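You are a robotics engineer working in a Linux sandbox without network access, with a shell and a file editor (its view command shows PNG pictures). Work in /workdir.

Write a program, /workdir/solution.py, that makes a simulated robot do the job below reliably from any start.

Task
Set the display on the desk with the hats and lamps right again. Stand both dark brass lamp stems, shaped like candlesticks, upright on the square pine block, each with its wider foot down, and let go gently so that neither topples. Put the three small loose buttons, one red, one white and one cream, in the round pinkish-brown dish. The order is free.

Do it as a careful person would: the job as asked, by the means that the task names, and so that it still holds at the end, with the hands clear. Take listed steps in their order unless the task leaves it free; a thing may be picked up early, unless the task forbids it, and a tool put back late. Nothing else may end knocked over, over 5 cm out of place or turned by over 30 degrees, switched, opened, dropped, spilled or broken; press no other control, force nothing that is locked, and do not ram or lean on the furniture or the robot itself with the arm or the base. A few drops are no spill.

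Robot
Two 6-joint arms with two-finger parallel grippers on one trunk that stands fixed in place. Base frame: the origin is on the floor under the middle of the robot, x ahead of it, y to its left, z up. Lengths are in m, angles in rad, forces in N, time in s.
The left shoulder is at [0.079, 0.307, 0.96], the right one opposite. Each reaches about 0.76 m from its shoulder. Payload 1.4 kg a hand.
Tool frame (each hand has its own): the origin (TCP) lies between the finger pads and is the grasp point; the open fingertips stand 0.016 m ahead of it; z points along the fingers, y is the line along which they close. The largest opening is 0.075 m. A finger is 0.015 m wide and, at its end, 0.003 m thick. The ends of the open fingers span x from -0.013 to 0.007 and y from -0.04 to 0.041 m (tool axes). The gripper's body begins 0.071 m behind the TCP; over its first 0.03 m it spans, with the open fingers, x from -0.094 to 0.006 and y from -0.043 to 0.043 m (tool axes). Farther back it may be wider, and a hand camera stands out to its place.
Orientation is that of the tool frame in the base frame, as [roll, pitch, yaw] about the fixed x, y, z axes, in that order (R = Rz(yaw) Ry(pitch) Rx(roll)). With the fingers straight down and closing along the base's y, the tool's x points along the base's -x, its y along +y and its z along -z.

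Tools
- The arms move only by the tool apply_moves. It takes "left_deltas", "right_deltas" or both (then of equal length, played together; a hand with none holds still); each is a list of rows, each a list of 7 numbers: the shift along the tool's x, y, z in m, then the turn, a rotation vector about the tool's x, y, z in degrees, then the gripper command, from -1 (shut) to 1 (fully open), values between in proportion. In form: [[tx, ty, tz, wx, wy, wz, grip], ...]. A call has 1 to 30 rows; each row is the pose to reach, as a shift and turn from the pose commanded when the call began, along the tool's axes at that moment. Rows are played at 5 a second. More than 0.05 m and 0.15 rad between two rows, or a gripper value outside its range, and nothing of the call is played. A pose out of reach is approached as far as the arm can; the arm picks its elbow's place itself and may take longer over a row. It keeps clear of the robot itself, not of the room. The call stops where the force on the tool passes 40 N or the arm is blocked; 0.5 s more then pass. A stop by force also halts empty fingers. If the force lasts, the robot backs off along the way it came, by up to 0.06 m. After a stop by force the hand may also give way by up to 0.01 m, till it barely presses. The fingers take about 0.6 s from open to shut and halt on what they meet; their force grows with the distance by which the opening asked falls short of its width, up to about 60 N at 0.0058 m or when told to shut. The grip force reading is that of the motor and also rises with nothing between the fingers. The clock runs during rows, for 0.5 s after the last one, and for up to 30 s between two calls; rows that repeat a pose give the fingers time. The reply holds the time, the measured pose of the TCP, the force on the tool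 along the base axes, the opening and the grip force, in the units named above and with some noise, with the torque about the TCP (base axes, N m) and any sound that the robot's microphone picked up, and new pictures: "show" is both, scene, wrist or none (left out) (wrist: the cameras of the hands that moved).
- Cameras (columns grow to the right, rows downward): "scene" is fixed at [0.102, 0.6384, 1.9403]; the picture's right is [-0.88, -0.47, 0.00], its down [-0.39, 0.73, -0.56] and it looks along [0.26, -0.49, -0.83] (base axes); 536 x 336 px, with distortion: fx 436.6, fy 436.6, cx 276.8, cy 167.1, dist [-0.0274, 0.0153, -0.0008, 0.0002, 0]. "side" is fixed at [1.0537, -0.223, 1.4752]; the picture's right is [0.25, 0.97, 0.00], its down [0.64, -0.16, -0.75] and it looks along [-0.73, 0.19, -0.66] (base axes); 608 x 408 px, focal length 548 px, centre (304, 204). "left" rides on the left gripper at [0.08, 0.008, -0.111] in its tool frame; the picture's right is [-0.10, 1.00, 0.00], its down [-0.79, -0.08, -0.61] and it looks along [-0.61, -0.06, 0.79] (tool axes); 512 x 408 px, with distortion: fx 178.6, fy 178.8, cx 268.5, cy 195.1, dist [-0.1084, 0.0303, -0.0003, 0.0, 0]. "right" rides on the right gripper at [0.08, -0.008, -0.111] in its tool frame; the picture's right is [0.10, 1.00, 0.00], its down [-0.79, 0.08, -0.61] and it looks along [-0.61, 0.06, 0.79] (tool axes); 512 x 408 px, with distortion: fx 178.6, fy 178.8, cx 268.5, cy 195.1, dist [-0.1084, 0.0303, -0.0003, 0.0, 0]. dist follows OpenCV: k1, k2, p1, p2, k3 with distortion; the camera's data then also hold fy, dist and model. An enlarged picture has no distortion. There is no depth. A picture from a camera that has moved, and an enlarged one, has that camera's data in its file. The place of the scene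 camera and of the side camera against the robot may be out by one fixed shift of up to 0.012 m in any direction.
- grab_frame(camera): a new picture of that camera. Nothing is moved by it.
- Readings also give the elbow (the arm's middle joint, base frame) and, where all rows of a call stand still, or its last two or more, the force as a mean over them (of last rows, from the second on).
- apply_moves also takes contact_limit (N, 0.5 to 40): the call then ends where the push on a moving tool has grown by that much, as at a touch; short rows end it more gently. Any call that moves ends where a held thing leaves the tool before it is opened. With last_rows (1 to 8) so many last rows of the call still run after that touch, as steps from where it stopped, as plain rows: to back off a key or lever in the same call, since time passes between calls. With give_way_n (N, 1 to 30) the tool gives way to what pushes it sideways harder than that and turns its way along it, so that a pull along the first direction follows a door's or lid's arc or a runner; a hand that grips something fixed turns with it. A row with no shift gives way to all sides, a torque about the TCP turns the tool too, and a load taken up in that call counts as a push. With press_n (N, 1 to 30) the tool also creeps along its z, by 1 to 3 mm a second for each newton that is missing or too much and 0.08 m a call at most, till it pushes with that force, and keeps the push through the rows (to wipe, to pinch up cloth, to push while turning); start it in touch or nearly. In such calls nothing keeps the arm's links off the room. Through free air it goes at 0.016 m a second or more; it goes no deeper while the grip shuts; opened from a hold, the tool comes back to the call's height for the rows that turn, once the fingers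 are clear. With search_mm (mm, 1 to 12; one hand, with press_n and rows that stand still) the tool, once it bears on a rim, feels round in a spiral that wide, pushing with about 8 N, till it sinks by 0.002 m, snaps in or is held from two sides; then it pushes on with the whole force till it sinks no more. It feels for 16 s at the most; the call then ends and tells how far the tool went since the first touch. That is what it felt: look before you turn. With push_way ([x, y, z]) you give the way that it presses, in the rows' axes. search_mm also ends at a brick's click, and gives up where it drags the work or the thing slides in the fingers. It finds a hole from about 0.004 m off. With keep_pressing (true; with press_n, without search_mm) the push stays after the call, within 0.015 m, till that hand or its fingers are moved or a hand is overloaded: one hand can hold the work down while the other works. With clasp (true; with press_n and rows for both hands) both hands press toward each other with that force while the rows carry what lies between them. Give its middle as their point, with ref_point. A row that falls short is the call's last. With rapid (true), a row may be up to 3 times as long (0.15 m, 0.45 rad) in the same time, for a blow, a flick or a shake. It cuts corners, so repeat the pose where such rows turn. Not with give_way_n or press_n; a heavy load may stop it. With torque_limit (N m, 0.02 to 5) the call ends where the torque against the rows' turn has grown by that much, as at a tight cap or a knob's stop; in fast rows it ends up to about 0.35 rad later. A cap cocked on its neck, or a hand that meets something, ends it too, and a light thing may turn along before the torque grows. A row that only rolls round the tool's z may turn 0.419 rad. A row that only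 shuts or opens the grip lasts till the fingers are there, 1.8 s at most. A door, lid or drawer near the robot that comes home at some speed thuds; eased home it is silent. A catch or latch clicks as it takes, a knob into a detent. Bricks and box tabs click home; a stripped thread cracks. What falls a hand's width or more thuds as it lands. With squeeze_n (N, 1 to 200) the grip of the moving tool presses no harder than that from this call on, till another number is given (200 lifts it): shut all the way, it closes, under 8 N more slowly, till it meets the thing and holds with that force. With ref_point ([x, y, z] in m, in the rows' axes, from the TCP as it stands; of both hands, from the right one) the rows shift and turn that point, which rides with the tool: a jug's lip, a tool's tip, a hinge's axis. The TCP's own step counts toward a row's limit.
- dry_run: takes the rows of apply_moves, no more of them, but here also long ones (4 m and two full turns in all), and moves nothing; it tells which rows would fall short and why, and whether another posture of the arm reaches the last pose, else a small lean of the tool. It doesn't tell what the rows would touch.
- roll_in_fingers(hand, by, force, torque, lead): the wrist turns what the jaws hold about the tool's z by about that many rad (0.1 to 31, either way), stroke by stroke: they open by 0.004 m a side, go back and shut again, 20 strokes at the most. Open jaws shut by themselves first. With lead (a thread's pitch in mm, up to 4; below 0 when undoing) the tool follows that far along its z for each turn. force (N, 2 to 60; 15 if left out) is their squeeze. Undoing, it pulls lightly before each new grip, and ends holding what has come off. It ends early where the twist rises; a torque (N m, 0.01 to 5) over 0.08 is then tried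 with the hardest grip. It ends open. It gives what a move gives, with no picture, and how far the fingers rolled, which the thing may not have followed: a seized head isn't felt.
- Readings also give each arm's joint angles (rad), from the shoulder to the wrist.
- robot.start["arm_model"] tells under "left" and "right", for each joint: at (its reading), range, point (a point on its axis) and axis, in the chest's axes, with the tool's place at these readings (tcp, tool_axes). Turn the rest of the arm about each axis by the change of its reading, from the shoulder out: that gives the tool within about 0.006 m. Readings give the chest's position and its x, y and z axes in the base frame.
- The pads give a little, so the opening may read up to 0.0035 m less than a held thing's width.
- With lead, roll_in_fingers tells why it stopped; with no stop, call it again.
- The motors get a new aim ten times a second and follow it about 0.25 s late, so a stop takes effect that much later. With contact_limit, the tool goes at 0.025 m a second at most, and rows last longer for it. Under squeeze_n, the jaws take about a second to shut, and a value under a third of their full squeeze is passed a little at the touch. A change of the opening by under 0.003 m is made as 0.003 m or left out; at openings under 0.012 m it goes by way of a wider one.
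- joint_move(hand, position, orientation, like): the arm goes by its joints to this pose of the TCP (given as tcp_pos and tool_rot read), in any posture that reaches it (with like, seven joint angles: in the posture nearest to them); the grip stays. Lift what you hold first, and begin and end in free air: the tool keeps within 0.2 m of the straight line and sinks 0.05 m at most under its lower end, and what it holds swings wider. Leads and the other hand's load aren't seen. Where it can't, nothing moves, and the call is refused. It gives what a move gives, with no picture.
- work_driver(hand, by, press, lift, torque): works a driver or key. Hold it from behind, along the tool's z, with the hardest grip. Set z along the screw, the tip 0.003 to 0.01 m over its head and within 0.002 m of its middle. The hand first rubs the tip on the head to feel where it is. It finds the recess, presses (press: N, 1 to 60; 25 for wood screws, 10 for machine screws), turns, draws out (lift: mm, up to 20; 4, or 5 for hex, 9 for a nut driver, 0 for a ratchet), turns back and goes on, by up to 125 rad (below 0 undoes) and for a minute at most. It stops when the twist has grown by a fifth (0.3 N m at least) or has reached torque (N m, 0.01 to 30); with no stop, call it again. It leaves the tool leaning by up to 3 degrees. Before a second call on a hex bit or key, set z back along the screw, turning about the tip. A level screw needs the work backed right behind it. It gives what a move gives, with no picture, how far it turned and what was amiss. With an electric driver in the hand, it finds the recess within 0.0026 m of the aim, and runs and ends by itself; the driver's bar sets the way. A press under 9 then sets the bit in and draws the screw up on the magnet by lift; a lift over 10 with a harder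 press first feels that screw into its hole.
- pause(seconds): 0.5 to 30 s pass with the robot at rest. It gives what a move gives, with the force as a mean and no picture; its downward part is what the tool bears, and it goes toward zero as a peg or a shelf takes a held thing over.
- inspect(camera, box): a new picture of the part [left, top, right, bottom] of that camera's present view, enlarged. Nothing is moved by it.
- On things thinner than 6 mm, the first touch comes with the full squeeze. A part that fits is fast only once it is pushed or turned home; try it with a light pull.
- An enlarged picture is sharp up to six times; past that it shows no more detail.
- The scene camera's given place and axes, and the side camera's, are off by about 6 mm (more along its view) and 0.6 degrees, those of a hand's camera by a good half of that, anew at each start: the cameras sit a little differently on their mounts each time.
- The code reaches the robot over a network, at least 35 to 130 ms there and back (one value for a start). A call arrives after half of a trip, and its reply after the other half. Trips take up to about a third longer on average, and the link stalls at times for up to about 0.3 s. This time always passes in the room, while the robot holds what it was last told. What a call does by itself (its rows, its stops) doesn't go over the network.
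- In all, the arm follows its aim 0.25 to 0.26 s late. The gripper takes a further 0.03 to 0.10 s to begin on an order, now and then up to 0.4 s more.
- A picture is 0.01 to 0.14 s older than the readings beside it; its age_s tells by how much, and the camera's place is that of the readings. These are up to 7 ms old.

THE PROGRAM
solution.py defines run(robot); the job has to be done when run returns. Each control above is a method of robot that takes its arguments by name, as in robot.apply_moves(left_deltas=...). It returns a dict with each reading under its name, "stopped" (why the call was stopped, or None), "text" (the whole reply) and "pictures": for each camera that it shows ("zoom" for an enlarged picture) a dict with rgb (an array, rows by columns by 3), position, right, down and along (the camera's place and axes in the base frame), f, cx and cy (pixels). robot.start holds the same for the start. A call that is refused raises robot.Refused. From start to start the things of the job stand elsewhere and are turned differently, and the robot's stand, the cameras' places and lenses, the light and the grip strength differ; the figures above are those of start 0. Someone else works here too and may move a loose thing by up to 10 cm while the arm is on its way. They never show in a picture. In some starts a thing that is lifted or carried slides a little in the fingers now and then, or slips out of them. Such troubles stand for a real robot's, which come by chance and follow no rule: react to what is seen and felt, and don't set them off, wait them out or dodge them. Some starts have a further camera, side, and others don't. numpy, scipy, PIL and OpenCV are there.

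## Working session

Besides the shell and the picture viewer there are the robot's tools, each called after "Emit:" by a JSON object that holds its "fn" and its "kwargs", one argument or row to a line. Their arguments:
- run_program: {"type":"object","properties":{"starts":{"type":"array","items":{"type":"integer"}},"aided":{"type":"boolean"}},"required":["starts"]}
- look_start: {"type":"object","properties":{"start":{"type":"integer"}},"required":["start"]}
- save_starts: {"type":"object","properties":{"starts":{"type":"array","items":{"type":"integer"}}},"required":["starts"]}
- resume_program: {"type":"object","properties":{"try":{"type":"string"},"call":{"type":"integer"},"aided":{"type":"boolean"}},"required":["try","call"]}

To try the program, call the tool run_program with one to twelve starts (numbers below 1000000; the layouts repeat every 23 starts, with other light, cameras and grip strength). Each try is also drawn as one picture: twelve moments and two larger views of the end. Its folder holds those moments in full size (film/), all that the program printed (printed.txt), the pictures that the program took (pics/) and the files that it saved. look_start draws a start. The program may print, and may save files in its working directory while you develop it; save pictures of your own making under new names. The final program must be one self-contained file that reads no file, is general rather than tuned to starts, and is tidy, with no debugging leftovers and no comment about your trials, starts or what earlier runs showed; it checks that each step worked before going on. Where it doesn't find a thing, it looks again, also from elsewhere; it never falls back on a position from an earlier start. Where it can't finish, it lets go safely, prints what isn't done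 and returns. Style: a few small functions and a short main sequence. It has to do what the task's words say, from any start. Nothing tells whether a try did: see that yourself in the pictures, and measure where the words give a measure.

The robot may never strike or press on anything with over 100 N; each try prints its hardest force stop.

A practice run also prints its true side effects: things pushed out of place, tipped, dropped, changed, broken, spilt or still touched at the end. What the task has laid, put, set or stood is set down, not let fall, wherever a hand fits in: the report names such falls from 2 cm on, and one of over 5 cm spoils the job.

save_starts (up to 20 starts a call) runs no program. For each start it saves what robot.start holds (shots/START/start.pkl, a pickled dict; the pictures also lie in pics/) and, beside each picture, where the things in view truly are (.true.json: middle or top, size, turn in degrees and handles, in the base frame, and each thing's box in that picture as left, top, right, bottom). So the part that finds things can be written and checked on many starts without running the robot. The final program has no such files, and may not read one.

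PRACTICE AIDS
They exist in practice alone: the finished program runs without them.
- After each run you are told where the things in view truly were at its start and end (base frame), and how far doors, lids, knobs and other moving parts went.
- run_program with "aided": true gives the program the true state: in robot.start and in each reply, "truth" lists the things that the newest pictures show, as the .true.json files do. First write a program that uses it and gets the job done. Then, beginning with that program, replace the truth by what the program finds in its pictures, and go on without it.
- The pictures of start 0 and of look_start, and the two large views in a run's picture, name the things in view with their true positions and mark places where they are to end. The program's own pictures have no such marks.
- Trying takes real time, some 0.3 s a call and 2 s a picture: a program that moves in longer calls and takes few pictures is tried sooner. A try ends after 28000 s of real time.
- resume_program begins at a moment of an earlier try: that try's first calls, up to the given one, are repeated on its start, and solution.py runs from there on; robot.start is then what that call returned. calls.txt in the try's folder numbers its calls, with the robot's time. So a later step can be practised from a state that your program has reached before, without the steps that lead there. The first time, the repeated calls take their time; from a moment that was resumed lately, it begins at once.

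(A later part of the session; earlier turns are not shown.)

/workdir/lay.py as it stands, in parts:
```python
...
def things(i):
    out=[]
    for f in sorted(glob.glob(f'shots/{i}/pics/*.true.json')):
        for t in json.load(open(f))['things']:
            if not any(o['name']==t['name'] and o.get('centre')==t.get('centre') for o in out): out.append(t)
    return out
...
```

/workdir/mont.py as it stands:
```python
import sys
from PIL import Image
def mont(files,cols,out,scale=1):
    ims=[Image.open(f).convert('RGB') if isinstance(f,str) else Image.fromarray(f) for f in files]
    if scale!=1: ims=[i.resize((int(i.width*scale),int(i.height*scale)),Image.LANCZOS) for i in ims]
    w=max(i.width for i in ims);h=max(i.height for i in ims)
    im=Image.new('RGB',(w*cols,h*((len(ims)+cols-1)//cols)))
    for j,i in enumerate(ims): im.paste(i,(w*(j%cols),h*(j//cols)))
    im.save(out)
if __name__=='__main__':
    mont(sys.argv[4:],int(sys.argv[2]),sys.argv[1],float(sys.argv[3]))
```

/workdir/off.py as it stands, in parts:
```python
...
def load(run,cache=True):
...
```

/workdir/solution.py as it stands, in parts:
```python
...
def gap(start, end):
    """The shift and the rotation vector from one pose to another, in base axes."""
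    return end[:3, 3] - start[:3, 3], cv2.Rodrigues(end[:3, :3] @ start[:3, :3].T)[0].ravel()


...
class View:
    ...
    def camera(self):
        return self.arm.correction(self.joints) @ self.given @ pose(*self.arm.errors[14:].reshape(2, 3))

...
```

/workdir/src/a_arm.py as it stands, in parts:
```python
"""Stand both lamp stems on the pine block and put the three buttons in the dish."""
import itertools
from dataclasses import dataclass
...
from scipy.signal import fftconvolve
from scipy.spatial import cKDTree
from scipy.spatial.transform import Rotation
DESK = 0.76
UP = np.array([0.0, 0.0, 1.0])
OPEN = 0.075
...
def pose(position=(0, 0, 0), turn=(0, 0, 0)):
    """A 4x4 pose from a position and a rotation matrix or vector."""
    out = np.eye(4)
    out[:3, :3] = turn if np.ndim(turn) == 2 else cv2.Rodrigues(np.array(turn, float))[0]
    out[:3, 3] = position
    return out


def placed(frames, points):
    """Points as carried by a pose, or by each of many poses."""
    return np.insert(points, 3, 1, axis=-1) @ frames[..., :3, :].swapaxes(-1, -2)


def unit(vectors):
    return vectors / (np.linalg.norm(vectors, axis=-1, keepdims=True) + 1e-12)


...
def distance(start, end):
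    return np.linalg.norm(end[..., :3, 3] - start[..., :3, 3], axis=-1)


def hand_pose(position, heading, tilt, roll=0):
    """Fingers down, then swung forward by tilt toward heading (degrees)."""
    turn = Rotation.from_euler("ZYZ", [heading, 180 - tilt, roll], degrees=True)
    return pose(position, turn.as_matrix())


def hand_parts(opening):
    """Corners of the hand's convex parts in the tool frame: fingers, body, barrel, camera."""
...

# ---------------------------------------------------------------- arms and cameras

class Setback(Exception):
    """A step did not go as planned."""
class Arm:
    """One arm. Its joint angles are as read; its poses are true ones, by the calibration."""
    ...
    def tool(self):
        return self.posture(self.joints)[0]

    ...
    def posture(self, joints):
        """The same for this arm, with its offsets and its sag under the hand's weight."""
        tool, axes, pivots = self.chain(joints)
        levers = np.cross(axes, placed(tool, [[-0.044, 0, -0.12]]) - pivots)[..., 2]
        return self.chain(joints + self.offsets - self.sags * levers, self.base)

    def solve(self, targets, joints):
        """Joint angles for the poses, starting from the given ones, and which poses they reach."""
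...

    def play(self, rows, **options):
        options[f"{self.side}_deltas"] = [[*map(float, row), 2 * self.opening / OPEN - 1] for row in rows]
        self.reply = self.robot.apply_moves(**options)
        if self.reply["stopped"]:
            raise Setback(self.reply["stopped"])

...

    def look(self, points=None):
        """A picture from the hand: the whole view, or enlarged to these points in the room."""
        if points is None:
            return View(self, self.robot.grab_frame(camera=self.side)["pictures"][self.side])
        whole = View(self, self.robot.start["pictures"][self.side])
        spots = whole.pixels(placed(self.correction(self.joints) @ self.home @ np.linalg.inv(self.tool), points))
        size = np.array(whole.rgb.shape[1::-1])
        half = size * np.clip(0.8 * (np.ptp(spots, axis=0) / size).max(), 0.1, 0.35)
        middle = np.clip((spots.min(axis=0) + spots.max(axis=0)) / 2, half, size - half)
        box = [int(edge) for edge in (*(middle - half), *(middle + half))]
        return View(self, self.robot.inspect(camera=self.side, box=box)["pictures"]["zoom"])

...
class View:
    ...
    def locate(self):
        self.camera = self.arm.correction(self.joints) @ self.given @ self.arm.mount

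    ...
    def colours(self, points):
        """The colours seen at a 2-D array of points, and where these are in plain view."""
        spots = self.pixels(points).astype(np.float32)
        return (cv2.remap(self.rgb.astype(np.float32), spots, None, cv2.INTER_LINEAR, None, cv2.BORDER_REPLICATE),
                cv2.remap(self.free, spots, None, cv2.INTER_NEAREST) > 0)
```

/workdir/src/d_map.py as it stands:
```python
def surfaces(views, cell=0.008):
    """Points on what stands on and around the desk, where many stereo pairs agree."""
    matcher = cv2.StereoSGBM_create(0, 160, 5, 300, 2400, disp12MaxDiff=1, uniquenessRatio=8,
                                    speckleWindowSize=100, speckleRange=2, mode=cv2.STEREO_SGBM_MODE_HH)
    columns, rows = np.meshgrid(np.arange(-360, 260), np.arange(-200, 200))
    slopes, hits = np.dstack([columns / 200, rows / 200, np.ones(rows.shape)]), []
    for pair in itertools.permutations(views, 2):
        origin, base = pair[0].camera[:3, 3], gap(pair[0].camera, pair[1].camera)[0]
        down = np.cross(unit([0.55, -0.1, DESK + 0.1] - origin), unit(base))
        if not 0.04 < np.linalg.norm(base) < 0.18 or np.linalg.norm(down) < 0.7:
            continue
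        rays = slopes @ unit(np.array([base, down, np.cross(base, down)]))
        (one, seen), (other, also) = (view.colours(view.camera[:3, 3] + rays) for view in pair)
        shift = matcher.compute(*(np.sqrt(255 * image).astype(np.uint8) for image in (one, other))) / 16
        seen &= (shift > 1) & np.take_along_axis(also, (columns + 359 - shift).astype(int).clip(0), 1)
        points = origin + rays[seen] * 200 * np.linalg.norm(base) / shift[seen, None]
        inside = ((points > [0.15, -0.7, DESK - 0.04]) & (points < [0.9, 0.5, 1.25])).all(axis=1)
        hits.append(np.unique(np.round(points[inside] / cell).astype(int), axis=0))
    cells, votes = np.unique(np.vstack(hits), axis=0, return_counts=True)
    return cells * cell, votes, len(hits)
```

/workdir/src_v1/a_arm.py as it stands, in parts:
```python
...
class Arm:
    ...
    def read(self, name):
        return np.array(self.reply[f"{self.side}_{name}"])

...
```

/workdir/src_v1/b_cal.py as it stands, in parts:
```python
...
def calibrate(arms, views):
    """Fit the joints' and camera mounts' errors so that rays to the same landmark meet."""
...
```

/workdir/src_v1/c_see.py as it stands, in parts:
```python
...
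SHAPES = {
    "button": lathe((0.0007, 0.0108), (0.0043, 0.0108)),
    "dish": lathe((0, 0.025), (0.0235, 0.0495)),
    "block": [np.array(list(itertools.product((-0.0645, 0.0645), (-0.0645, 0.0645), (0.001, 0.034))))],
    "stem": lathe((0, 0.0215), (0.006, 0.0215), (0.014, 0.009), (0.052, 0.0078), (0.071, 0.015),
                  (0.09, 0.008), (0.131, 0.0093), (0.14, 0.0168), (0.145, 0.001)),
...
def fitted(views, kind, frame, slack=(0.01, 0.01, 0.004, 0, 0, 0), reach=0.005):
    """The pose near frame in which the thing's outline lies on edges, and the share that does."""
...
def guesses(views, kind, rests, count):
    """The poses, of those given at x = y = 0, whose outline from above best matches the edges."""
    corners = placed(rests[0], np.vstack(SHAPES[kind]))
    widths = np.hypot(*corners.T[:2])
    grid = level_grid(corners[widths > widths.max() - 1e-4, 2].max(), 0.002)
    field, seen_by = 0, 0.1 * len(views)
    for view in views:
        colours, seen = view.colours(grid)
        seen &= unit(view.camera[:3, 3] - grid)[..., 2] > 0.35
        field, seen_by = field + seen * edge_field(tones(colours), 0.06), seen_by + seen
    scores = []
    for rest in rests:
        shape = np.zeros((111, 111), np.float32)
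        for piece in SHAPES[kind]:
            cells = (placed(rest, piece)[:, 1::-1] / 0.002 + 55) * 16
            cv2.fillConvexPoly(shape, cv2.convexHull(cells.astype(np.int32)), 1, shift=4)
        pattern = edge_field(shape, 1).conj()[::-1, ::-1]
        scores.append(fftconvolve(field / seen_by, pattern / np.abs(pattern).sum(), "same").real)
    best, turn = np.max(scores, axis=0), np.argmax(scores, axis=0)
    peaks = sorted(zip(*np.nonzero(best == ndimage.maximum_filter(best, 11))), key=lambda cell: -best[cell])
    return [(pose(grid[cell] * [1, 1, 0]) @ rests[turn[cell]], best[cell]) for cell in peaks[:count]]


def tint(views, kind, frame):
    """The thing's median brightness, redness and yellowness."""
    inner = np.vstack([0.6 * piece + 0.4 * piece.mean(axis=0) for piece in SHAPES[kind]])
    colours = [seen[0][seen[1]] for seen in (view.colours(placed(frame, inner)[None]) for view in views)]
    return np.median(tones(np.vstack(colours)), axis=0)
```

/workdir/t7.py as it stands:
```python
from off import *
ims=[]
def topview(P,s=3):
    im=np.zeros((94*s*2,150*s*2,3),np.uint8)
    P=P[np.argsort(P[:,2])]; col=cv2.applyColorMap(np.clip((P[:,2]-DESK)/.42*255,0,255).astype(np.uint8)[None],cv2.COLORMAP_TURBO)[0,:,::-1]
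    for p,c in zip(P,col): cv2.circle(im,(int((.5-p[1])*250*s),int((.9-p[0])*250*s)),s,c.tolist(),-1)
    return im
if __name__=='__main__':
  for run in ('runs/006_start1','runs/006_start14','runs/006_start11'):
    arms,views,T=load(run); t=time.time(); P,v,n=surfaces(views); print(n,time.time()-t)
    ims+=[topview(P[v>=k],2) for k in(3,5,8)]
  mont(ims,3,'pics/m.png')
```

```bash
cd /workdir; python - <<'E'
s=open('src/a_arm.py').read()
s=s.replace('from scipy.spatial import cKDTree','from scipy.spatial import ConvexHull, KDTree')
s=s.replace('''# ---------------------------------------------------------------- arms and cameras
''','''def skin(pieces, step=0.004):
    """Points spread over the faces of convex pieces."""
    weights = np.array([(a, b, 24 - a - b) for a in range(25) for b in range(25 - a)]) / 24
    points = np.vstack([weights @ face for piece in pieces for face in piece[ConvexHull(piece).simplices]])
    return points[np.unique(np.round(points / step), axis=0, return_index=True)[1]]


# ---------------------------------------------------------------- arms and cameras
''')
s=s.replace('''    def look(self, points=None):''','''    def reach(self, target, tolerance=0.002):
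        """Ease up to a pose nearby, making up for what the soft joints fall short by."""
        goal = self.solve(target[None], self.joints)[0][0]
        for _ in range(7):
            miss = distance(self.tool, self.posture(goal)[0])
            if miss < tolerance:
                break
            share = 0.7 if miss > 0.012 else 1
            self.follow(self.path([self.joints + share * (goal - self.joints)], pace=0.012))

    def grip(self, opening, rows=1, **options):
        """Open or shut the fingers, over so many rows."""
        steps, self.opening = np.linspace(self.width, opening, rows + 1)[1:], opening
        self.play(np.zeros((rows + 2, 6)), steps, **options)

    def look(self, points=None):''')
s=s.replace('''    def play(self, rows, **options):
        options[f"{self.side}_deltas"] = [[*map(float, row), 2 * self.opening / OPEN - 1] for row in rows]
''','''    def play(self, rows, openings=(), **options):
        openings = np.append(openings, [self.opening] * (len(rows) - len(openings)))
        options[f"{self.side}_deltas"] = np.column_stack([rows, (2 * openings / OPEN - 1).clip(-1, 1)]).tolist()
''')
open('src/a_arm.py','w').write(s)

s=open('src/c_see.py').read()
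s=s.replace("return [(pose(grid[cell] * [1, 1, 0]) @ rests[turn[cell]], best[cell]) for cell in peaks[:count]]","return [pose(grid[cell] * [1, 1, 0]) @ rests[turn[cell]] for cell in peaks[:count]]")
s+='''

@dataclass(eq=False)
class Thing:
    kind: str
    frame: np.ndarray
    merit: float = 0.0

    @property
    def points(self):
        return placed(self.frame, SKINS[self.kind])


SKINS = {kind: skin(pieces) for kind, pieces in SHAPES.items()}
COUNTS = {"block": 1, "dish": 1, "stem": 2, "button": 3}


def find(views, kind, height=DESK):
    """The things of a kind that stand at about this height, the surest first."""
    turns = np.arange(0, np.pi / 2, 0.06) if kind == "block" else [0]
    found = []
    for guess in guesses(views, kind, [pose(height * UP, turn * UP) for turn in turns], COUNTS[kind] + 3):
        thing = Thing(kind, *fitted(views, kind, guess, (0.01, 0.01, 0.01, 0, 0, 0.05 * (kind == "block"))))
        bright, red, yellow = tint(views, kind, thing.frame)
        if thing.merit > 0.5 and (kind != "button" or red > 2 or bright > 4.5 and red < 0.5):
            found.append(thing)
    return sorted(found, key=lambda thing: -thing.merit)[:COUNTS[kind]]


def level(arms, views, things):
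    """Lift and tilt the arms' common frame so that these things stand at the desk's height."""
    feet = np.array([thing.frame[:3, 3] for thing in things])
    middle = feet.mean(axis=0)
    moments = (feet - middle).T @ (feet - middle)
    slope = np.linalg.solve(moments[:2, :2] + 0.005 * np.eye(2), moments[:2, 2])
    for arm in arms:
        arm.base = pose([*middle[:2], DESK], [-slope[1], slope[0], 0]) @ pose(-middle) @ arm.base
    for view in views:
        view.locate()
'''
open('src/c_see.py','w').write(s)

s=open('src/d_map.py').read()
s=s.replace('''    cells, votes = np.unique(np.vstack(hits), axis=0, return_counts=True)
    return cells * cell, votes, len(hits)''','''    cells, votes = np.unique(np.vstack(hits), axis=0, return_counts=True)
    cells = cells[votes >= 5]
    return cell * cells[KDTree(cells).query_ball_point(cells, 2.5, return_length=True) >= 10]''').replace('DESK - 0.04','DESK + 0.03')
open('src/d_map.py','w').write(s)
E
cat > src/e_plan.py <<'E'


# ---------------------------------------------------------------- the desk and ways over it

# Where the right hand looks from (the left one mirrored): x, y, z, heading, tilt, roll.
LOOKOUTS = [(0.33, -0.22, 1.04, 0, 15, 0), (0.40, -0.20, 1.03, -10, 15, 0), (0.42, -0.12, 1.00, -40, 12, 0),
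            (0.36, -0.12, 1.12, 20, 30, 0), (0.42, -0.03, 0.98, 10, 15, 0), (0.40, 0.04, 1.03, -10, 38, 0),
            (0.42, -0.02, 0.99, 35, 70, 0), (0.33, -0.08, 0.99, 70, 25, 0), (0.42, -0.15, 1.02, -5, 55, -30),
            (0.30, -0.15, 1.02, 20, 20, 30)]
BACK, LIFT = pose([0, 0, -0.08]), pose([0, 0, 0.04])
DETOURS = (np.random.default_rng(0).normal([-0.3, 0, 0.7], 0.7, (600, 3)).T * np.linspace(0, 0.15, 600)).T


class Desk:
    """What is known of the desk: the things of the job, and all else as obstacles."""

    def __init__(self, robot):
        self.arms = [Arm(robot, side) for side in ("right", "left")]
        self.things, self.fixtures = [], np.zeros((0, 3))

    def all(self, kind):
        return [thing for thing in self.things if thing.kind == kind]

    def survey(self):
        """Pictures of the desk from many sides."""
        views = []
        for arm, mirror in zip(self.arms, (1, -1)):
            for number, (x, y, z, heading, tilt, roll) in enumerate(LOOKOUTS):
                lookout = hand_pose([x, mirror * y, z], mirror * heading, tilt, mirror * roll)
                joints = arm.solve(lookout[None], arm.rest)[0]
                if self.room(arm, joints, self.obstacles(arm)) > 0.03:
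                    self.travel(arm, joints[0])
                    views.append(arm.look())
                    if number in (1, 4):
                        views.append(arm.look(placed(arm.tool, [[0.13, -0.13, 0.2], [-0.16, 0.13, 0.2]])))
            self.travel(arm, arm.rest)
            views.append(arm.look())
        return views

    def explore(self):
        """Calibrate the arms, find the things and map what stands round them."""
        views = self.survey()
        calibrate(self.arms, views)
        for kinds in (["block"], ["block", "stem", "button"]):
            level(self.arms, views, [thing for kind in kinds for thing in find(views, kind)])
        self.take_stock(views)
        points = surfaces(views)
        loose = KDTree(np.vstack([thing.points for thing in self.things]))
        self.fixtures = points[loose.query(points)[0] > 0.025]

    def take_stock(self, views):
        self.things = [thing for kind in COUNTS for thing in find(views, kind)]

    def obstacles(self, arm, *spared):
        others = [placed(other.tool, skin(hand_parts(OPEN), 0.01)) for other in self.arms if other is not arm]
        return KDTree(np.vstack([self.fixtures, *others, *(t.points for t in self.things if t not in spared)]))

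    def room(self, arm, joints, obstacles, opening=None, close=False):
        """For each posture, the least distance from the arm and its load to an obstacle.
        For close work it counts the more the nearer a part is to the fingertips."""
        tools, _, pivots = arm.posture(joints)
        body = np.vstack([hand_skin(round(opening or arm.width, 2)), arm.load])
        points = placed(tools, body)
        free = obstacles.query(points, distance_upper_bound=0.05)[0]
        reach = np.linalg.norm(body - [0, 0, 0.016], axis=1)
        if close:
            free = np.minimum(free * (1 + 2 * np.exp(-reach / 0.04)),
                              np.where(body[:, 2] < -0.04, points[..., 2] - DESK + 0.005, 1))
        else:
            free = np.minimum(free, points[..., 2] - DESK - 0.005)
        links = np.linspace(pivots[:, 3:5], np.stack([pivots[:, 4], pivots[:, 6]], axis=1), 9)
        return np.minimum(free.min(axis=1), obstacles.query(links)[0].min(axis=(0, 2)) - 0.045).clip(0, 0.05)

    def travel(self, arm, goal):
        """Go to a posture by the smallest detour that keeps clear of everything."""
        obstacles, ends = self.obstacles(arm), np.array([arm.joints, goal])
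        at_ends = 0.85 * self.room(arm, ends, obstacles)
        seeds = np.tile(np.linspace(*ends, 7)[[1, 5]], (len(DETOURS) // 2, 1))
        stops = arm.solve(np.array([*map(pose, DETOURS)]) @ arm.posture(seeds)[0], seeds)[0]
        best, safest = None, 0.5
        for pair in stops.reshape(-1, 2, 7):
            path = arm.path([*pair, goal])
            away = distance(arm.posture(path)[0][:, None], arm.posture(ends)[0])
            needed = (at_ends + 0.15 * away).min(axis=1).clip(0, 0.03)
            safety = ((self.room(arm, path, obstacles) + 0.003) / (needed + 0.003)).min()
            if safety > safest:
                best, safest = path, safety
            if safety >= 1:
                break
        if best is None:
            raise Setback("no clear way")
        arm.follow(best)

    def rate(self, arm, targets, opening, spared):
        """How well the arm can get at, back off from and rise from each pose: 1 at best."""
        obstacles, joints, rating = self.obstacles(arm, spared), arm.rest, np.ones(len(targets))
        for stage in (targets, LIFT @ targets, targets @ (BACK + np.eye(4)) / 2, targets @ BACK):
            joints, reached = arm.solve(stage, joints)
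            rating *= reached
            if rating.any():
                room = self.room(arm, joints[rating > 0], obstacles, opening, close=True)
                rating[rating > 0] = np.minimum(rating[rating > 0], 1 - np.exp((0.006 - room) / 0.01))
        return rating.clip(0)
E
cat > src/f_job.py <<'E'


# ---------------------------------------------------------------- the job

SPINS = np.array([pose(turn=angle * UP) for angle in np.radians(np.arange(0, 360, 10))])
OPENINGS = {"stem": 0.068, "button": 0.04}
GRIP_HEIGHT, GRIP_TILT = 0.071, 50


def holds(kind):
    """Poses of the hand on a thing, each to be spun round it, and how much each is liked."""
    if kind == "stem":
        return [(hand_pose([0, 0, GRIP_HEIGHT], 0, sign * tilt), 1 - abs(tilt - GRIP_TILT) / 150)
                for tilt in (50, 60, 70, 80) for sign in (1, -1)]
    return [(hand_pose([0, 0, 0], 0, tilt) @ pose([-np.clip(tilt / 3000, -0.006, 0.006) + 0.001, 0, -0.016]),
             1 - (tilt / 70) ** 2) for tilt in range(-30, 50, 10)]


def spots(desk, kind):
    """The thing that takes this kind, and the places on it with how much each is liked."""
    if kind == "stem":
        host, = desk.all("block")
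        frames = host.frame @ SPINS[::9] @ pose([0.028, 0.028, 0.035])
        return host, frames, 1 + 2 * (frames[:, 0, 3] - frames[:, 0, 3].max())
    host, = desk.all("dish")
    taken = sum(is_home(desk, button) for button in desk.all("button"))
    return host, host.frame @ SPINS[[12 * taken]] @ pose([0.013, 0, 0.01]), np.ones(1)


def is_home(desk, thing):
    if thing.kind == "stem":
        local = np.linalg.inv(desk.all("block")[0].frame) @ thing.frame
        return np.abs(local[:2, 3]).max() < 0.045 and local[2, 2] > 0.98
    return distance(desk.all("dish")[0].frame, thing.frame) < 0.035


def best_put(desk, arm, kind, hold):
    """The best pose in which to let go of a thing that is held so, and its rating."""
    host, frames, liking = spots(desk, kind)
    targets = np.vstack(frames[:, None] @ SPINS @ hold)
    rating = desk.rate(arm, targets, OPENINGS[kind], host) * liking.repeat(len(SPINS)) * comfort(arm, targets)
    return targets[rating.argmax()], rating.max()


def comfort(arm, targets):
    """Near 1 where the fingers close across the arm's own direction, with the camera on its side."""
    ahead = unit((targets[:, :3, 3] - arm.pivots[0]) * [1, 1, 0])
    return 0.9 + 0.1 * np.cross(ahead, targets[:, :3, 1])[:, 2]


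def best_take(desk, thing):
    """The arm and the pose that are best for taking a thing and for putting it in its place."""
    options = []
    for arm, (hold, liking) in itertools.product(desk.arms, holds(thing.kind)):
        targets = thing.frame @ SPINS @ hold
        rating = desk.rate(arm, targets, OPENINGS[thing.kind], thing) * liking * comfort(arm, targets)
        if rating.any():
            options.append((rating.max() * best_put(desk, arm, thing.kind, hold)[1], arm, targets[rating.argmax()]))
    rating, arm, target = max(options, key=lambda option: option[0], default=(0, None, None))
    if rating < 0.05:
        raise Setback(f"no room to take the {thing.kind}")
    return arm, target


def sight(arm, thing):
    """Look at a thing closely and note where it is; returns its shift."""
    view = arm.look(thing.points)
    frame, merit = fitted([view], thing.kind, thing.frame, (0.004, 0.004, 0, 0, 0, 0))
    if merit < 0.3:
        raise Setback(f"the {thing.kind} is not where it was")
    shift, thing.frame = frame @ np.linalg.inv(thing.frame), frame
    return shift


def press_down(arm):
    arm.play(np.zeros((6, 6)), press_n=2, push_way=(-arm.tool[2, :3]).tolist())


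def take(desk, thing):
    arm, target = best_take(desk, thing)
    for other in desk.arms:
        if other is not arm:
            desk.travel(other, other.rest)
    arm.grip(OPENINGS[thing.kind])
    desk.travel(arm, arm.solve((target @ BACK)[None], arm.rest)[0][0])
    target = sight(arm, thing) @ target
    arm.reach(target @ pose([0, 0, -0.02]), 0.003)
    target = sight(arm, thing) @ target
    arm.reach(pose(0.002 * UP) @ target)
    if thing.kind == "button":
        press_down(arm)
    arm.look()
    arm.grip(0, squeeze_n=40)
    arm.look()
    hold = np.linalg.inv(thing.frame) @ arm.tool
    arm.reach(LIFT @ target, 0.008)
    if arm.width < 0.015:
        raise Setback(f"missed the {thing.kind}")
    desk.things.remove(thing)
    arm.load = placed(np.linalg.inv(hold), SKINS[thing.kind])
    return arm, hold


def put(desk, arm, thing, hold):
    target, _ = best_put(desk, arm, thing.kind, hold)
    desk.travel(arm, arm.solve((LIFT @ target)[None], arm.rest)[0][0])
    target = sight(arm, spots(desk, thing.kind)[0]) @ target
    arm.reach(pose(0.003 * UP) @ target)
    arm.look()
    if thing.kind == "stem":
        press_down(arm)
        arm.look()
    arm.grip(OPENINGS[thing.kind], rows=6)
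    arm.look()
    arm.load, thing.frame = np.zeros((0, 3)), target @ np.linalg.inv(hold)
    desk.things.append(thing)
    arm.reach(target @ BACK, 0.01)
    arm.look()


def run(robot):
    desk = Desk(robot)
    desk.explore()
    block, = desk.all("block")
    for thing in sorted(desk.all("stem"), key=lambda stem: distance(stem.frame, block.frame)) + desk.all("button"):
        arm, hold = take(desk, thing)
        put(desk, arm, thing, hold)
    for arm in desk.arms:
        desk.travel(arm, arm.rest)
E
python - <<'E'
s=open('/workdir/src/a_arm.py').read()
s=s.replace('''# ---------------------------------------------------------------- arms and cameras
''','''@functools.cache
def hand_skin(opening):
    return skin(hand_parts(opening), 0.008)


# ---------------------------------------------------------------- arms and cameras
''').replace('import itertools','import functools\nimport itertools')
open('/workdir/src/a_arm.py','w').write(s)
s=open('/workdir/src/e_plan.py').read()
s=s.replace('skin(hand_parts(OPEN), 0.01)','hand_skin(OPEN)')
open('/workdir/src/e_plan.py','w').write(s)
E
cat > t11.py <<'E'
from off import *
import off
from t7 import topview
def mkdesk(run):
    arms,views,T=load(run); d=Desk.__new__(Desk); d.arms=list(arms.values())
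    for a in d.arms: a.reply=dict(a.robot.start)
    b0=d.arms[0].base
    for kinds in (["block"], ["block", "stem", "button"]):
        level(d.arms, views, [thing for kind in kinds for thing in find(views, kind)])
    d.take_stock(views)
    P,v,n=pickle.load(open('cache/'+os.path.basename(run)+'_cloud.pkl','rb'))
    P=placed(d.arms[0].base@np.linalg.inv(b0),P[v>=5]);P=P[P[:,2]>DESK+.03];P=P[KDTree(P).query_ball_point(P,.02,return_length=True)>=10]
    d.fixtures=P[KDTree(np.vstack([t.points for t in d.things])).query(P)[0]>.025]
    return d,views,T
def ht(T):
    y=T[:3,1];h=np.arctan2(-y[0],y[1]);f=np.array([np.cos(h),np.sin(h),0])
    return round(np.degrees(h)),round(np.degrees(np.arctan2(T[:3,2]@f,-T[2,2])))
if __name__=='__main__':
  def follow(self,path,**k):
    print(f'[{len(path)} z{self.posture(path)[0][:,2,3].max():.2f} r{d.room(self,path,d.obstacles(self)).min()*1000:.0f}]',end='');self.reply[self.side+'_joint angles']=path[-1]
  Arm.follow=follow; ims=[]
  for run in sorted(glob.glob('runs/006_*'))[int(sys.argv[1])::2]:
    d,views,T=mkdesk(run); print(run,[t.kind for t in d.things]); block,=d.all('block')
    ims.append(topview(np.vstack([d.fixtures]+[t.points for t in d.things]),2))
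    for th in sorted(d.all("stem"), key=lambda stem: distance(stem.frame, block.frame)) + d.all("button"):
      try:
        t=time.time(); arm,tg=best_take(d,th); print('  ',th.kind,th.frame[:2,3],arm.side,ht(tg),d.rate(arm,tg[None],OPENINGS[th.kind],th),round(time.time()-t),end='s ')
        for o in d.arms:
            if o is not arm: d.travel(o,o.rest)
        arm.reply[arm.side+'_grip_width']=OPENINGS[th.kind]
        d.travel(arm,arm.solve((tg@BACK)[None],arm.rest)[0][0])
        hold=np.linalg.inv(th.frame)@tg; d.things.remove(th); arm.load=placed(np.linalg.inv(hold),SKINS[th.kind]); arm.reply[arm.side+'_joint angles']=arm.solve((LIFT@tg)[None],arm.rest)[0][0]
        arm.reply[arm.side+'_grip_width']=.03
        tg,r=best_put(d,arm,th.kind,hold); print(' put',(tg@np.linalg.inv(hold))[:2,3]-block.frame[:2,3],ht(tg),round(r,2),end=' ')
        d.travel(arm,arm.solve((LIFT@tg)[None],arm.rest)[0][0])
        arm.load,th.frame=np.zeros((0,3)),tg@np.linalg.inv(hold); d.things.append(th); arm.reply[arm.side+'_joint angles']=arm.solve((tg@BACK)[None],arm.rest)[0][0]
        print(round(time.time()-t),flush=True)
      except Setback as e: print('  !!',th.kind,th.frame[:2,3],e)
  mont(ims,2,f'pics/m{sys.argv[1]}.png')
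E
(OMP_NUM_THREADS=1 python t11.py 0 > o1.txt 2>&1 & OMP_NUM_THREADS=1 python t11.py 1 > o2.txt 2>&1; wait; cat o1.txt o2.txt)
```

```text
runs/006_start0 ['block', 'dish', 'stem', 'stem', 'button', 'button', 'button']
   stem [0.58 0.15] left (30, 50) [0.91] 2s [3 z1.03 r50][24 z0.98 r36] put [-0.    0.04] (-54, 50) 0.9 [21 z0.91 r12]5
   stem [ 0.46 -0.21] left (-40, 50) [0.5] 3s [3 z1.03 r50][26 z1.02 r32] put [-0.04 -0.  ] (16, 50) 0.59 [15 z0.91 r14]9
  !! button [ 0.6  -0.19] no room to take the button
  !! button [ 0.57 -0.33] no room to take the button
  !! button [ 0.53 -0.21] no room to take the button
runs/006_start11 ['block', 'dish', 'stem', 'stem', 'button', 'button', 'button']
  !! stem [0.66 0.  ] no room to take the stem
   stem [ 0.42 -0.31] right (-50, 50) [0.98] 5s [3 z1.00 r50][17 z0.98 r39] put [0.04 0.  ] (27, 50) 0.99 [19 z0.91 r21]8
   button [ 0.54 -0.3 ] right (-20, 40) [0.84] 2s [3 z1.00 r50][12 z0.91 r32] put [ 0.05 -0.13] (40, 40) 0.93 [15 z0.83 r25]4
  !! button [ 0.52 -0.41] no room to take the button
   button [ 0.56 -0.26] right (-20, 40) [0.28] 1s [3 z1.00 r50][15 z0.84 r34] put [ 0.03 -0.12] (100, 40) 0.0 [32 z0.87 r14]7
runs/006_start15 ['block', 'dish', 'stem', 'stem', 'button', 'button', 'button']
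   stem [0.54 0.01] left (80, -50) [0.25] 2s [3 z1.00 r50][24 z1.00 r31] put [0.04 0.  ] (-164, -50) 0.81   !! stem [0.54 0.01] no clear way
  !! stem [ 0.54 -0.28] no room to take the stem
   button [ 0.46 -0.3 ] right (0, 40) [0.96] 2s [32 z1.02 r10][14 z0.98 r50] put [ 0.05 -0.13] (10, 40) 0.7 [14 z0.87 r25]9
  !! button [ 0.52 -0.33] no room to take the button
  !! button [ 0.5  -0.42] no room to take the button
runs/006_start4 ['block', 'dish', 'stem', 'stem', 'button', 'button', 'button']
   stem [0.6  0.14] left (50, 50) [0.36] 1s [3 z1.00 r50][34 z1.03 r35] put [0.04 0.  ] (-33, 50) 0.99 [22 z0.91 r13]11
  !! stem [ 0.54 -0.19] no room to take the stem
   button [ 0.47 -0.23] right (120, 10) [0.78] 2s [26 z1.02 r30][27 z1.00 r22] put [ 0.06 -0.13] (90, 10) 0.59 [18 z0.94 r20]12
   button [ 0.41 -0.2 ] right (30, 30) [0.99] 3s [3 z1.02 r50][16 z0.87 r17] put [ 0.04 -0.12] (150, 30) 0.0 [40 z1.06 r1]41
   button [ 0.45 -0.27] right (-80, 40) [0.46] 2s [3 z1.02 r50][52 z0.90 r6] put [ 0.04 -0.14] (160, 40) 0.0 [52 z0.91 r1]39
runs/006_start1 ['block', 'dish', 'stem', 'stem', 'button', 'button', 'button']
   stem [0.49 0.13] right (40, 50) [0.9] 6s [3 z0.99 r50][23 z0.99 r32] put [0.04 0.  ] (36, 50) 0.99 [6 z0.91 r15]8
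   stem [ 0.39 -0.17] right (20, 50) [0.98] 4s [3 z0.99 r50][17 z0.95 r34] put [-0.04 -0.  ] (26, 50) 0.82 [14 z0.92 r33]8
  !! button [ 0.5  -0.31] no room to take the button
   button [ 0.52 -0.18] right (-20, 40) [0.76] 2s [3 z0.99 r50][14 z0.91 r28] put [ 0.05 -0.13] (60, 40) 0.66 [22 z0.86 r20]5
  !! button [ 0.57 -0.15] no room to take the button
runs/006_start14 ['block', 'dish', 'stem', 'stem', 'button', 'button', 'button']
   stem [0.63 0.19] left (-70, 50) [0.54] 2s [3 z1.00 r50][24 z1.01 r22] put [0.04 0.  ] (-13, 50) 0.99 [15 z0.91 r13]3
   stem [ 0.5  -0.11] left (-70, 50) [0.98] 3s [3 z1.00 r50][18 z0.97 r36] put [-0.04 -0.  ] (-13, 50) 0.83 [16 z0.92 r35]7
  !! button [ 0.59 -0.21] no room to take the button
  !! button [ 0.55 -0.14] no room to take the button
  !! button [ 0.6  -0.09] no room to take the button
runs/006_start21 ['block', 'dish', 'stem', 'stem', 'button', 'button', 'button']
   stem [0.59 0.16] left (-70, 50) [0.91] 2s [3 z1.00 r2][21 z0.99 r39] put [0.04 0.01] (-36, 50) 0.98 [14 z0.96 r16]10
   stem [ 0.41 -0.24] left (-90, 70) [0.47] 3s [3 z1.00 r2][20 z0.97 r18] put [-0.04 -0.01] (24, 70) 0.72 [29 z0.91 r20]33
  !! button [ 0.58 -0.21] no room to take the button
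  !! button [ 0.47 -0.27] no room to take the button
  !! button [ 0.54 -0.23] no room to take the button
runs/006_start7 ['block', 'dish', 'stem', 'stem', 'button', 'button', 'button']
   stem [0.51 0.07] right (40, 50) [0.91] 4s [3 z1.00 r50][22 z1.00 r32] put [ 0.04 -0.  ] (34, 50) 0.99 [7 z0.92 r19]10
   stem [ 0.41 -0.21] right (0, 50) [0.99] 3s [3 z1.00 r50][12 z0.92 r33] put [-0.04  0.  ] (24, 50) 0.83 [12 z0.91 r21]5
  !! button [ 0.51 -0.35] no room to take the button
   button [ 0.5  -0.28] right (-20, 40) [0.79] 2s [3 z1.00 r50][16 z0.91 r27] put [ 0.1  -0.18] (-40, 40) 0.24 [14 z0.87 r13]6
   button [ 0.46 -0.3 ] right (-90, 40) [0.64] 1s [3 z1.00 r50][12 z0.85 r22] put [ 0.08 -0.17] (30, 40) 0.0 [31 z0.86 r15]12
```

```bash
cd /workdir; python mont.py pics/m.png 1 1 pics/m0.png pics/m1.png; cat > t12.py <<'E'
from t11 import *
d,views,T=mkdesk('runs/006_start0'); arm=d.arms[0]
d.things=[t for t in d.things if t.kind!='stem']
for th in d.all('button'):
  print(th.frame[:3,3])
  for hold,l in holds('button'):
    tg=th.frame@SPINS@hold; j,ok=arm.solve(tg,arm.rest); r=d.room(arm,j,d.obstacles(arm,th),.04,True)
    print(ht(hold),ok.sum(),''.join(str(int(x*199)) if o else '.' for x,o in zip(r,ok)),d.rate(arm,tg,.04,th).max().round(2))
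E
OMP_NUM_THREADS=1 python t12.py
```

```text
[ 0.6  -0.19  0.76]
(0, -30) 4 ............00...........00......... 0.0
(0, -20) 4 ............11...........00......... 0.2
(0, -10) 3 ............0............00......... 0.0
(0, 0) 0 .................................... 0.0
(0, 10) 0 .................................... 0.0
(0, 20) 11 0000000.........................0000 0.0
(0, 30) 15 000000000.....................000000 0.0
(0, 40) 15 000000000.....................000010 0.0
[ 0.57 -0.33  0.76]
(0, -30) 6 .........000............000......... 0.0
(0, -20) 6 .........000............000......... 0.0
(0, -10) 8 ........0000............0000........ 0.0
(0, 0) 11 .......00000............000000...... 0.0
(0, 10) 24 000000000000............000000000000 0.0
(0, 20) 22 00000000000..............00000000000 0.0
(0, 30) 19 0000000000.................000000000 0.0
(0, 40) 18 000000000..................000000000 0.0
[ 0.53 -0.21  0.76]
(0, -30) 8 ..........0000...........0000....... 0.0
(0, -20) 10 .........11100...........00000...... 0.0
(0, -10) 11 ........02100............000000..... 0.06
(0, 0) 24 0000000000000............00000010000 0.03
(0, 10) 23 1010000000000.............0000011111 0.07
(0, 20) 22 000000000000..............0000000000 0.0
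(0, 30) 21 000000000011...............000000000 0.0
(0, 40) 19 00000000000.................00000000 0.0
```

View /workdir/pics/m.png

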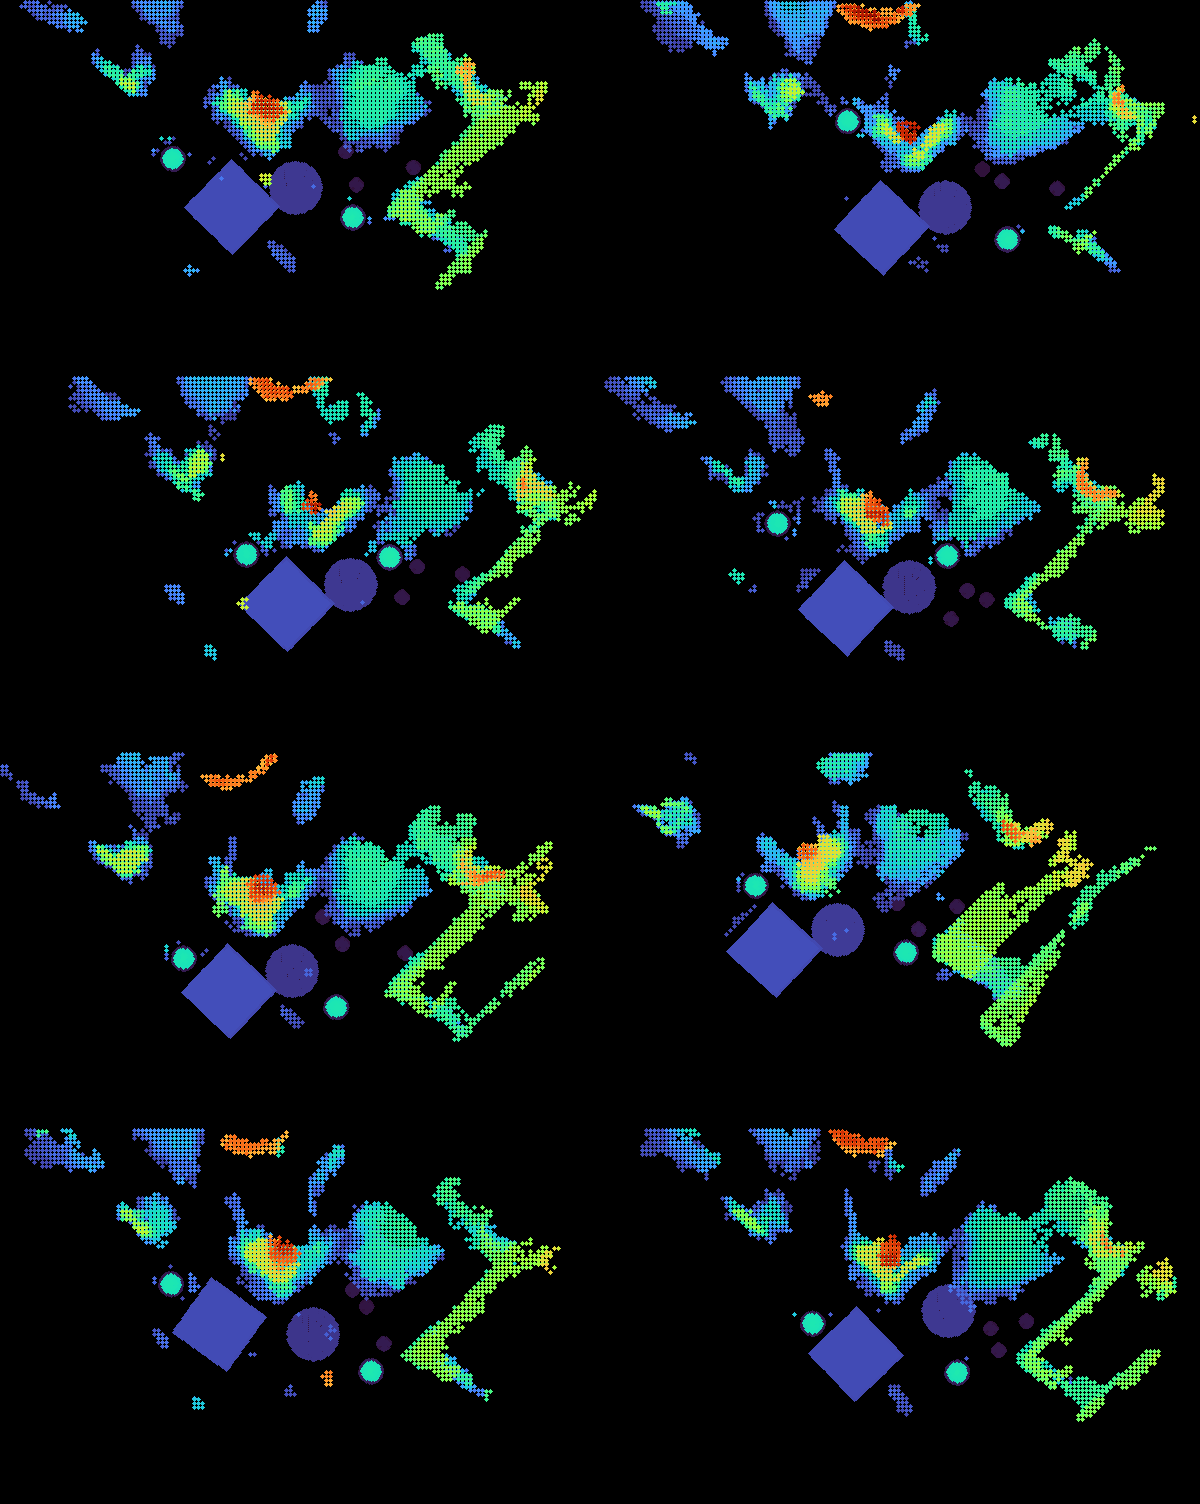

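```bash
cd /workdir; cat > t13.py <<'E'
from t11 import *
def depthmaps(views):
    matcher = cv2.StereoSGBM_create(0, 160, 5, 300, 2400, disp12MaxDiff=1, uniquenessRatio=8,
                                    speckleWindowSize=100, speckleRange=2, mode=cv2.STEREO_SGBM_MODE_HH)
    columns, rows = np.meshgrid(np.arange(-360, 260), np.arange(-200, 200))
    slopes, maps = np.dstack([columns / 200, rows / 200, np.ones(rows.shape)]), []
    for pair in itertools.permutations(views, 2):
        origin, base = pair[0].camera[:3, 3], gap(pair[0].camera, pair[1].camera)[0]
        down = np.cross(unit([0.55, -0.1, DESK + 0.1] - origin), unit(base))
        if not 0.04 < np.linalg.norm(base) < 0.18 or np.linalg.norm(down) < 0.7:
            continue
        R=unit(np.array([base, down, np.cross(base, down)])); rays = slopes @ R
        (one, seen), (other, also) = (view.colours(view.camera[:3, 3] + rays) for view in pair)
        shift = matcher.compute(*(np.sqrt(255 * image).astype(np.uint8) for image in (one, other))) / 16
        seen &= (shift > 1) & np.take_along_axis(also, (columns + 359 - shift).astype(int).clip(0), 1)
        maps.append((pose(origin,R.T),np.linalg.norm(base),(shift*seen).astype(np.float16)))
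    return maps
if __name__=='__main__':
  for run in sorted(glob.glob('runs/006_*'))[int(sys.argv[1])::2]:
    d,views,T=mkdesk(run); pickle.dump((depthmaps(views),[(t.kind,t.frame) for t in d.things],T),open('cache/'+os.path.basename(run)+'_maps.pkl','wb'))
E
(OMP_NUM_THREADS=1 python t13.py 0 > o1.txt 2>&1 & OMP_NUM_THREADS=1 python t13.py 1 > o2.txt 2>&1; wait; cat o1.txt o2.txt)
cat > t14.py <<'E'
from off import *
def votes(maps,P,tol=.008):
    hit=np.zeros(P.shape[:-1]);free=hit.copy()
    for cam,b,sh in maps:
        L=placed(np.linalg.inv(cam),P); z=L[...,2].clip(1e-3)
        s=cv2.remap(sh.astype(np.float32),(L[...,:2]/z[...,None]*200+[360,200]).astype(np.float32),None,cv2.INTER_NEAREST)
        behind=np.where(s>0,200*b/np.maximum(s,.1)-z,-1)
        hit+=(behind<0)&(behind>-tol*3); free+=behind>0
    return hit,free
if __name__=='__main__':
  ims=[]
  for n in (0,15,14,21):
    maps,things,T=pickle.load(open(f'cache/006_start{n}_maps.pkl','rb'))
    x,y=np.meshgrid(np.arange(.85,.3,-.002),np.arange(.3,-.5,-.002),indexing='ij')
    off=things[0][1][:2,3]-[t['centre'][:2] for t in T if 'plinth' in t['name']][0]
    for z in (.80,.86,.93):
        h,f=votes(maps,np.dstack([x,y,0*x+z])); r=h/(h+f+4)
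        im=cv2.applyColorMap((r*255).astype(np.uint8),cv2.COLORMAP_TURBO)[...,::-1].copy()
        px=lambda p:(int((.3-p[1])/.002),int((.85-p[0])/.002))
        for k,fr in things: cv2.circle(im,px(fr[:2,3]),dict(block=32,dish=25,stem=8,button=5)[k],(255,255,255))
        for t in T:
            c=t['centre'][:2]+off
            if 'cloche' in t['name']: cv2.circle(im,px(c),50,(255,255,255))
            if 'stone' in t['name']: cv2.polylines(im,[np.array([px(c+.082*np.array(e)) for e in((1,0),(0,1),(-1,0),(0,-1))])],1,(255,255,255))
        ims.append(im)
  mont(ims,3,'pics/m.png',1.2)
E
OMP_NUM_THREADS=1 python t14.py
```

```text
(no output)
```

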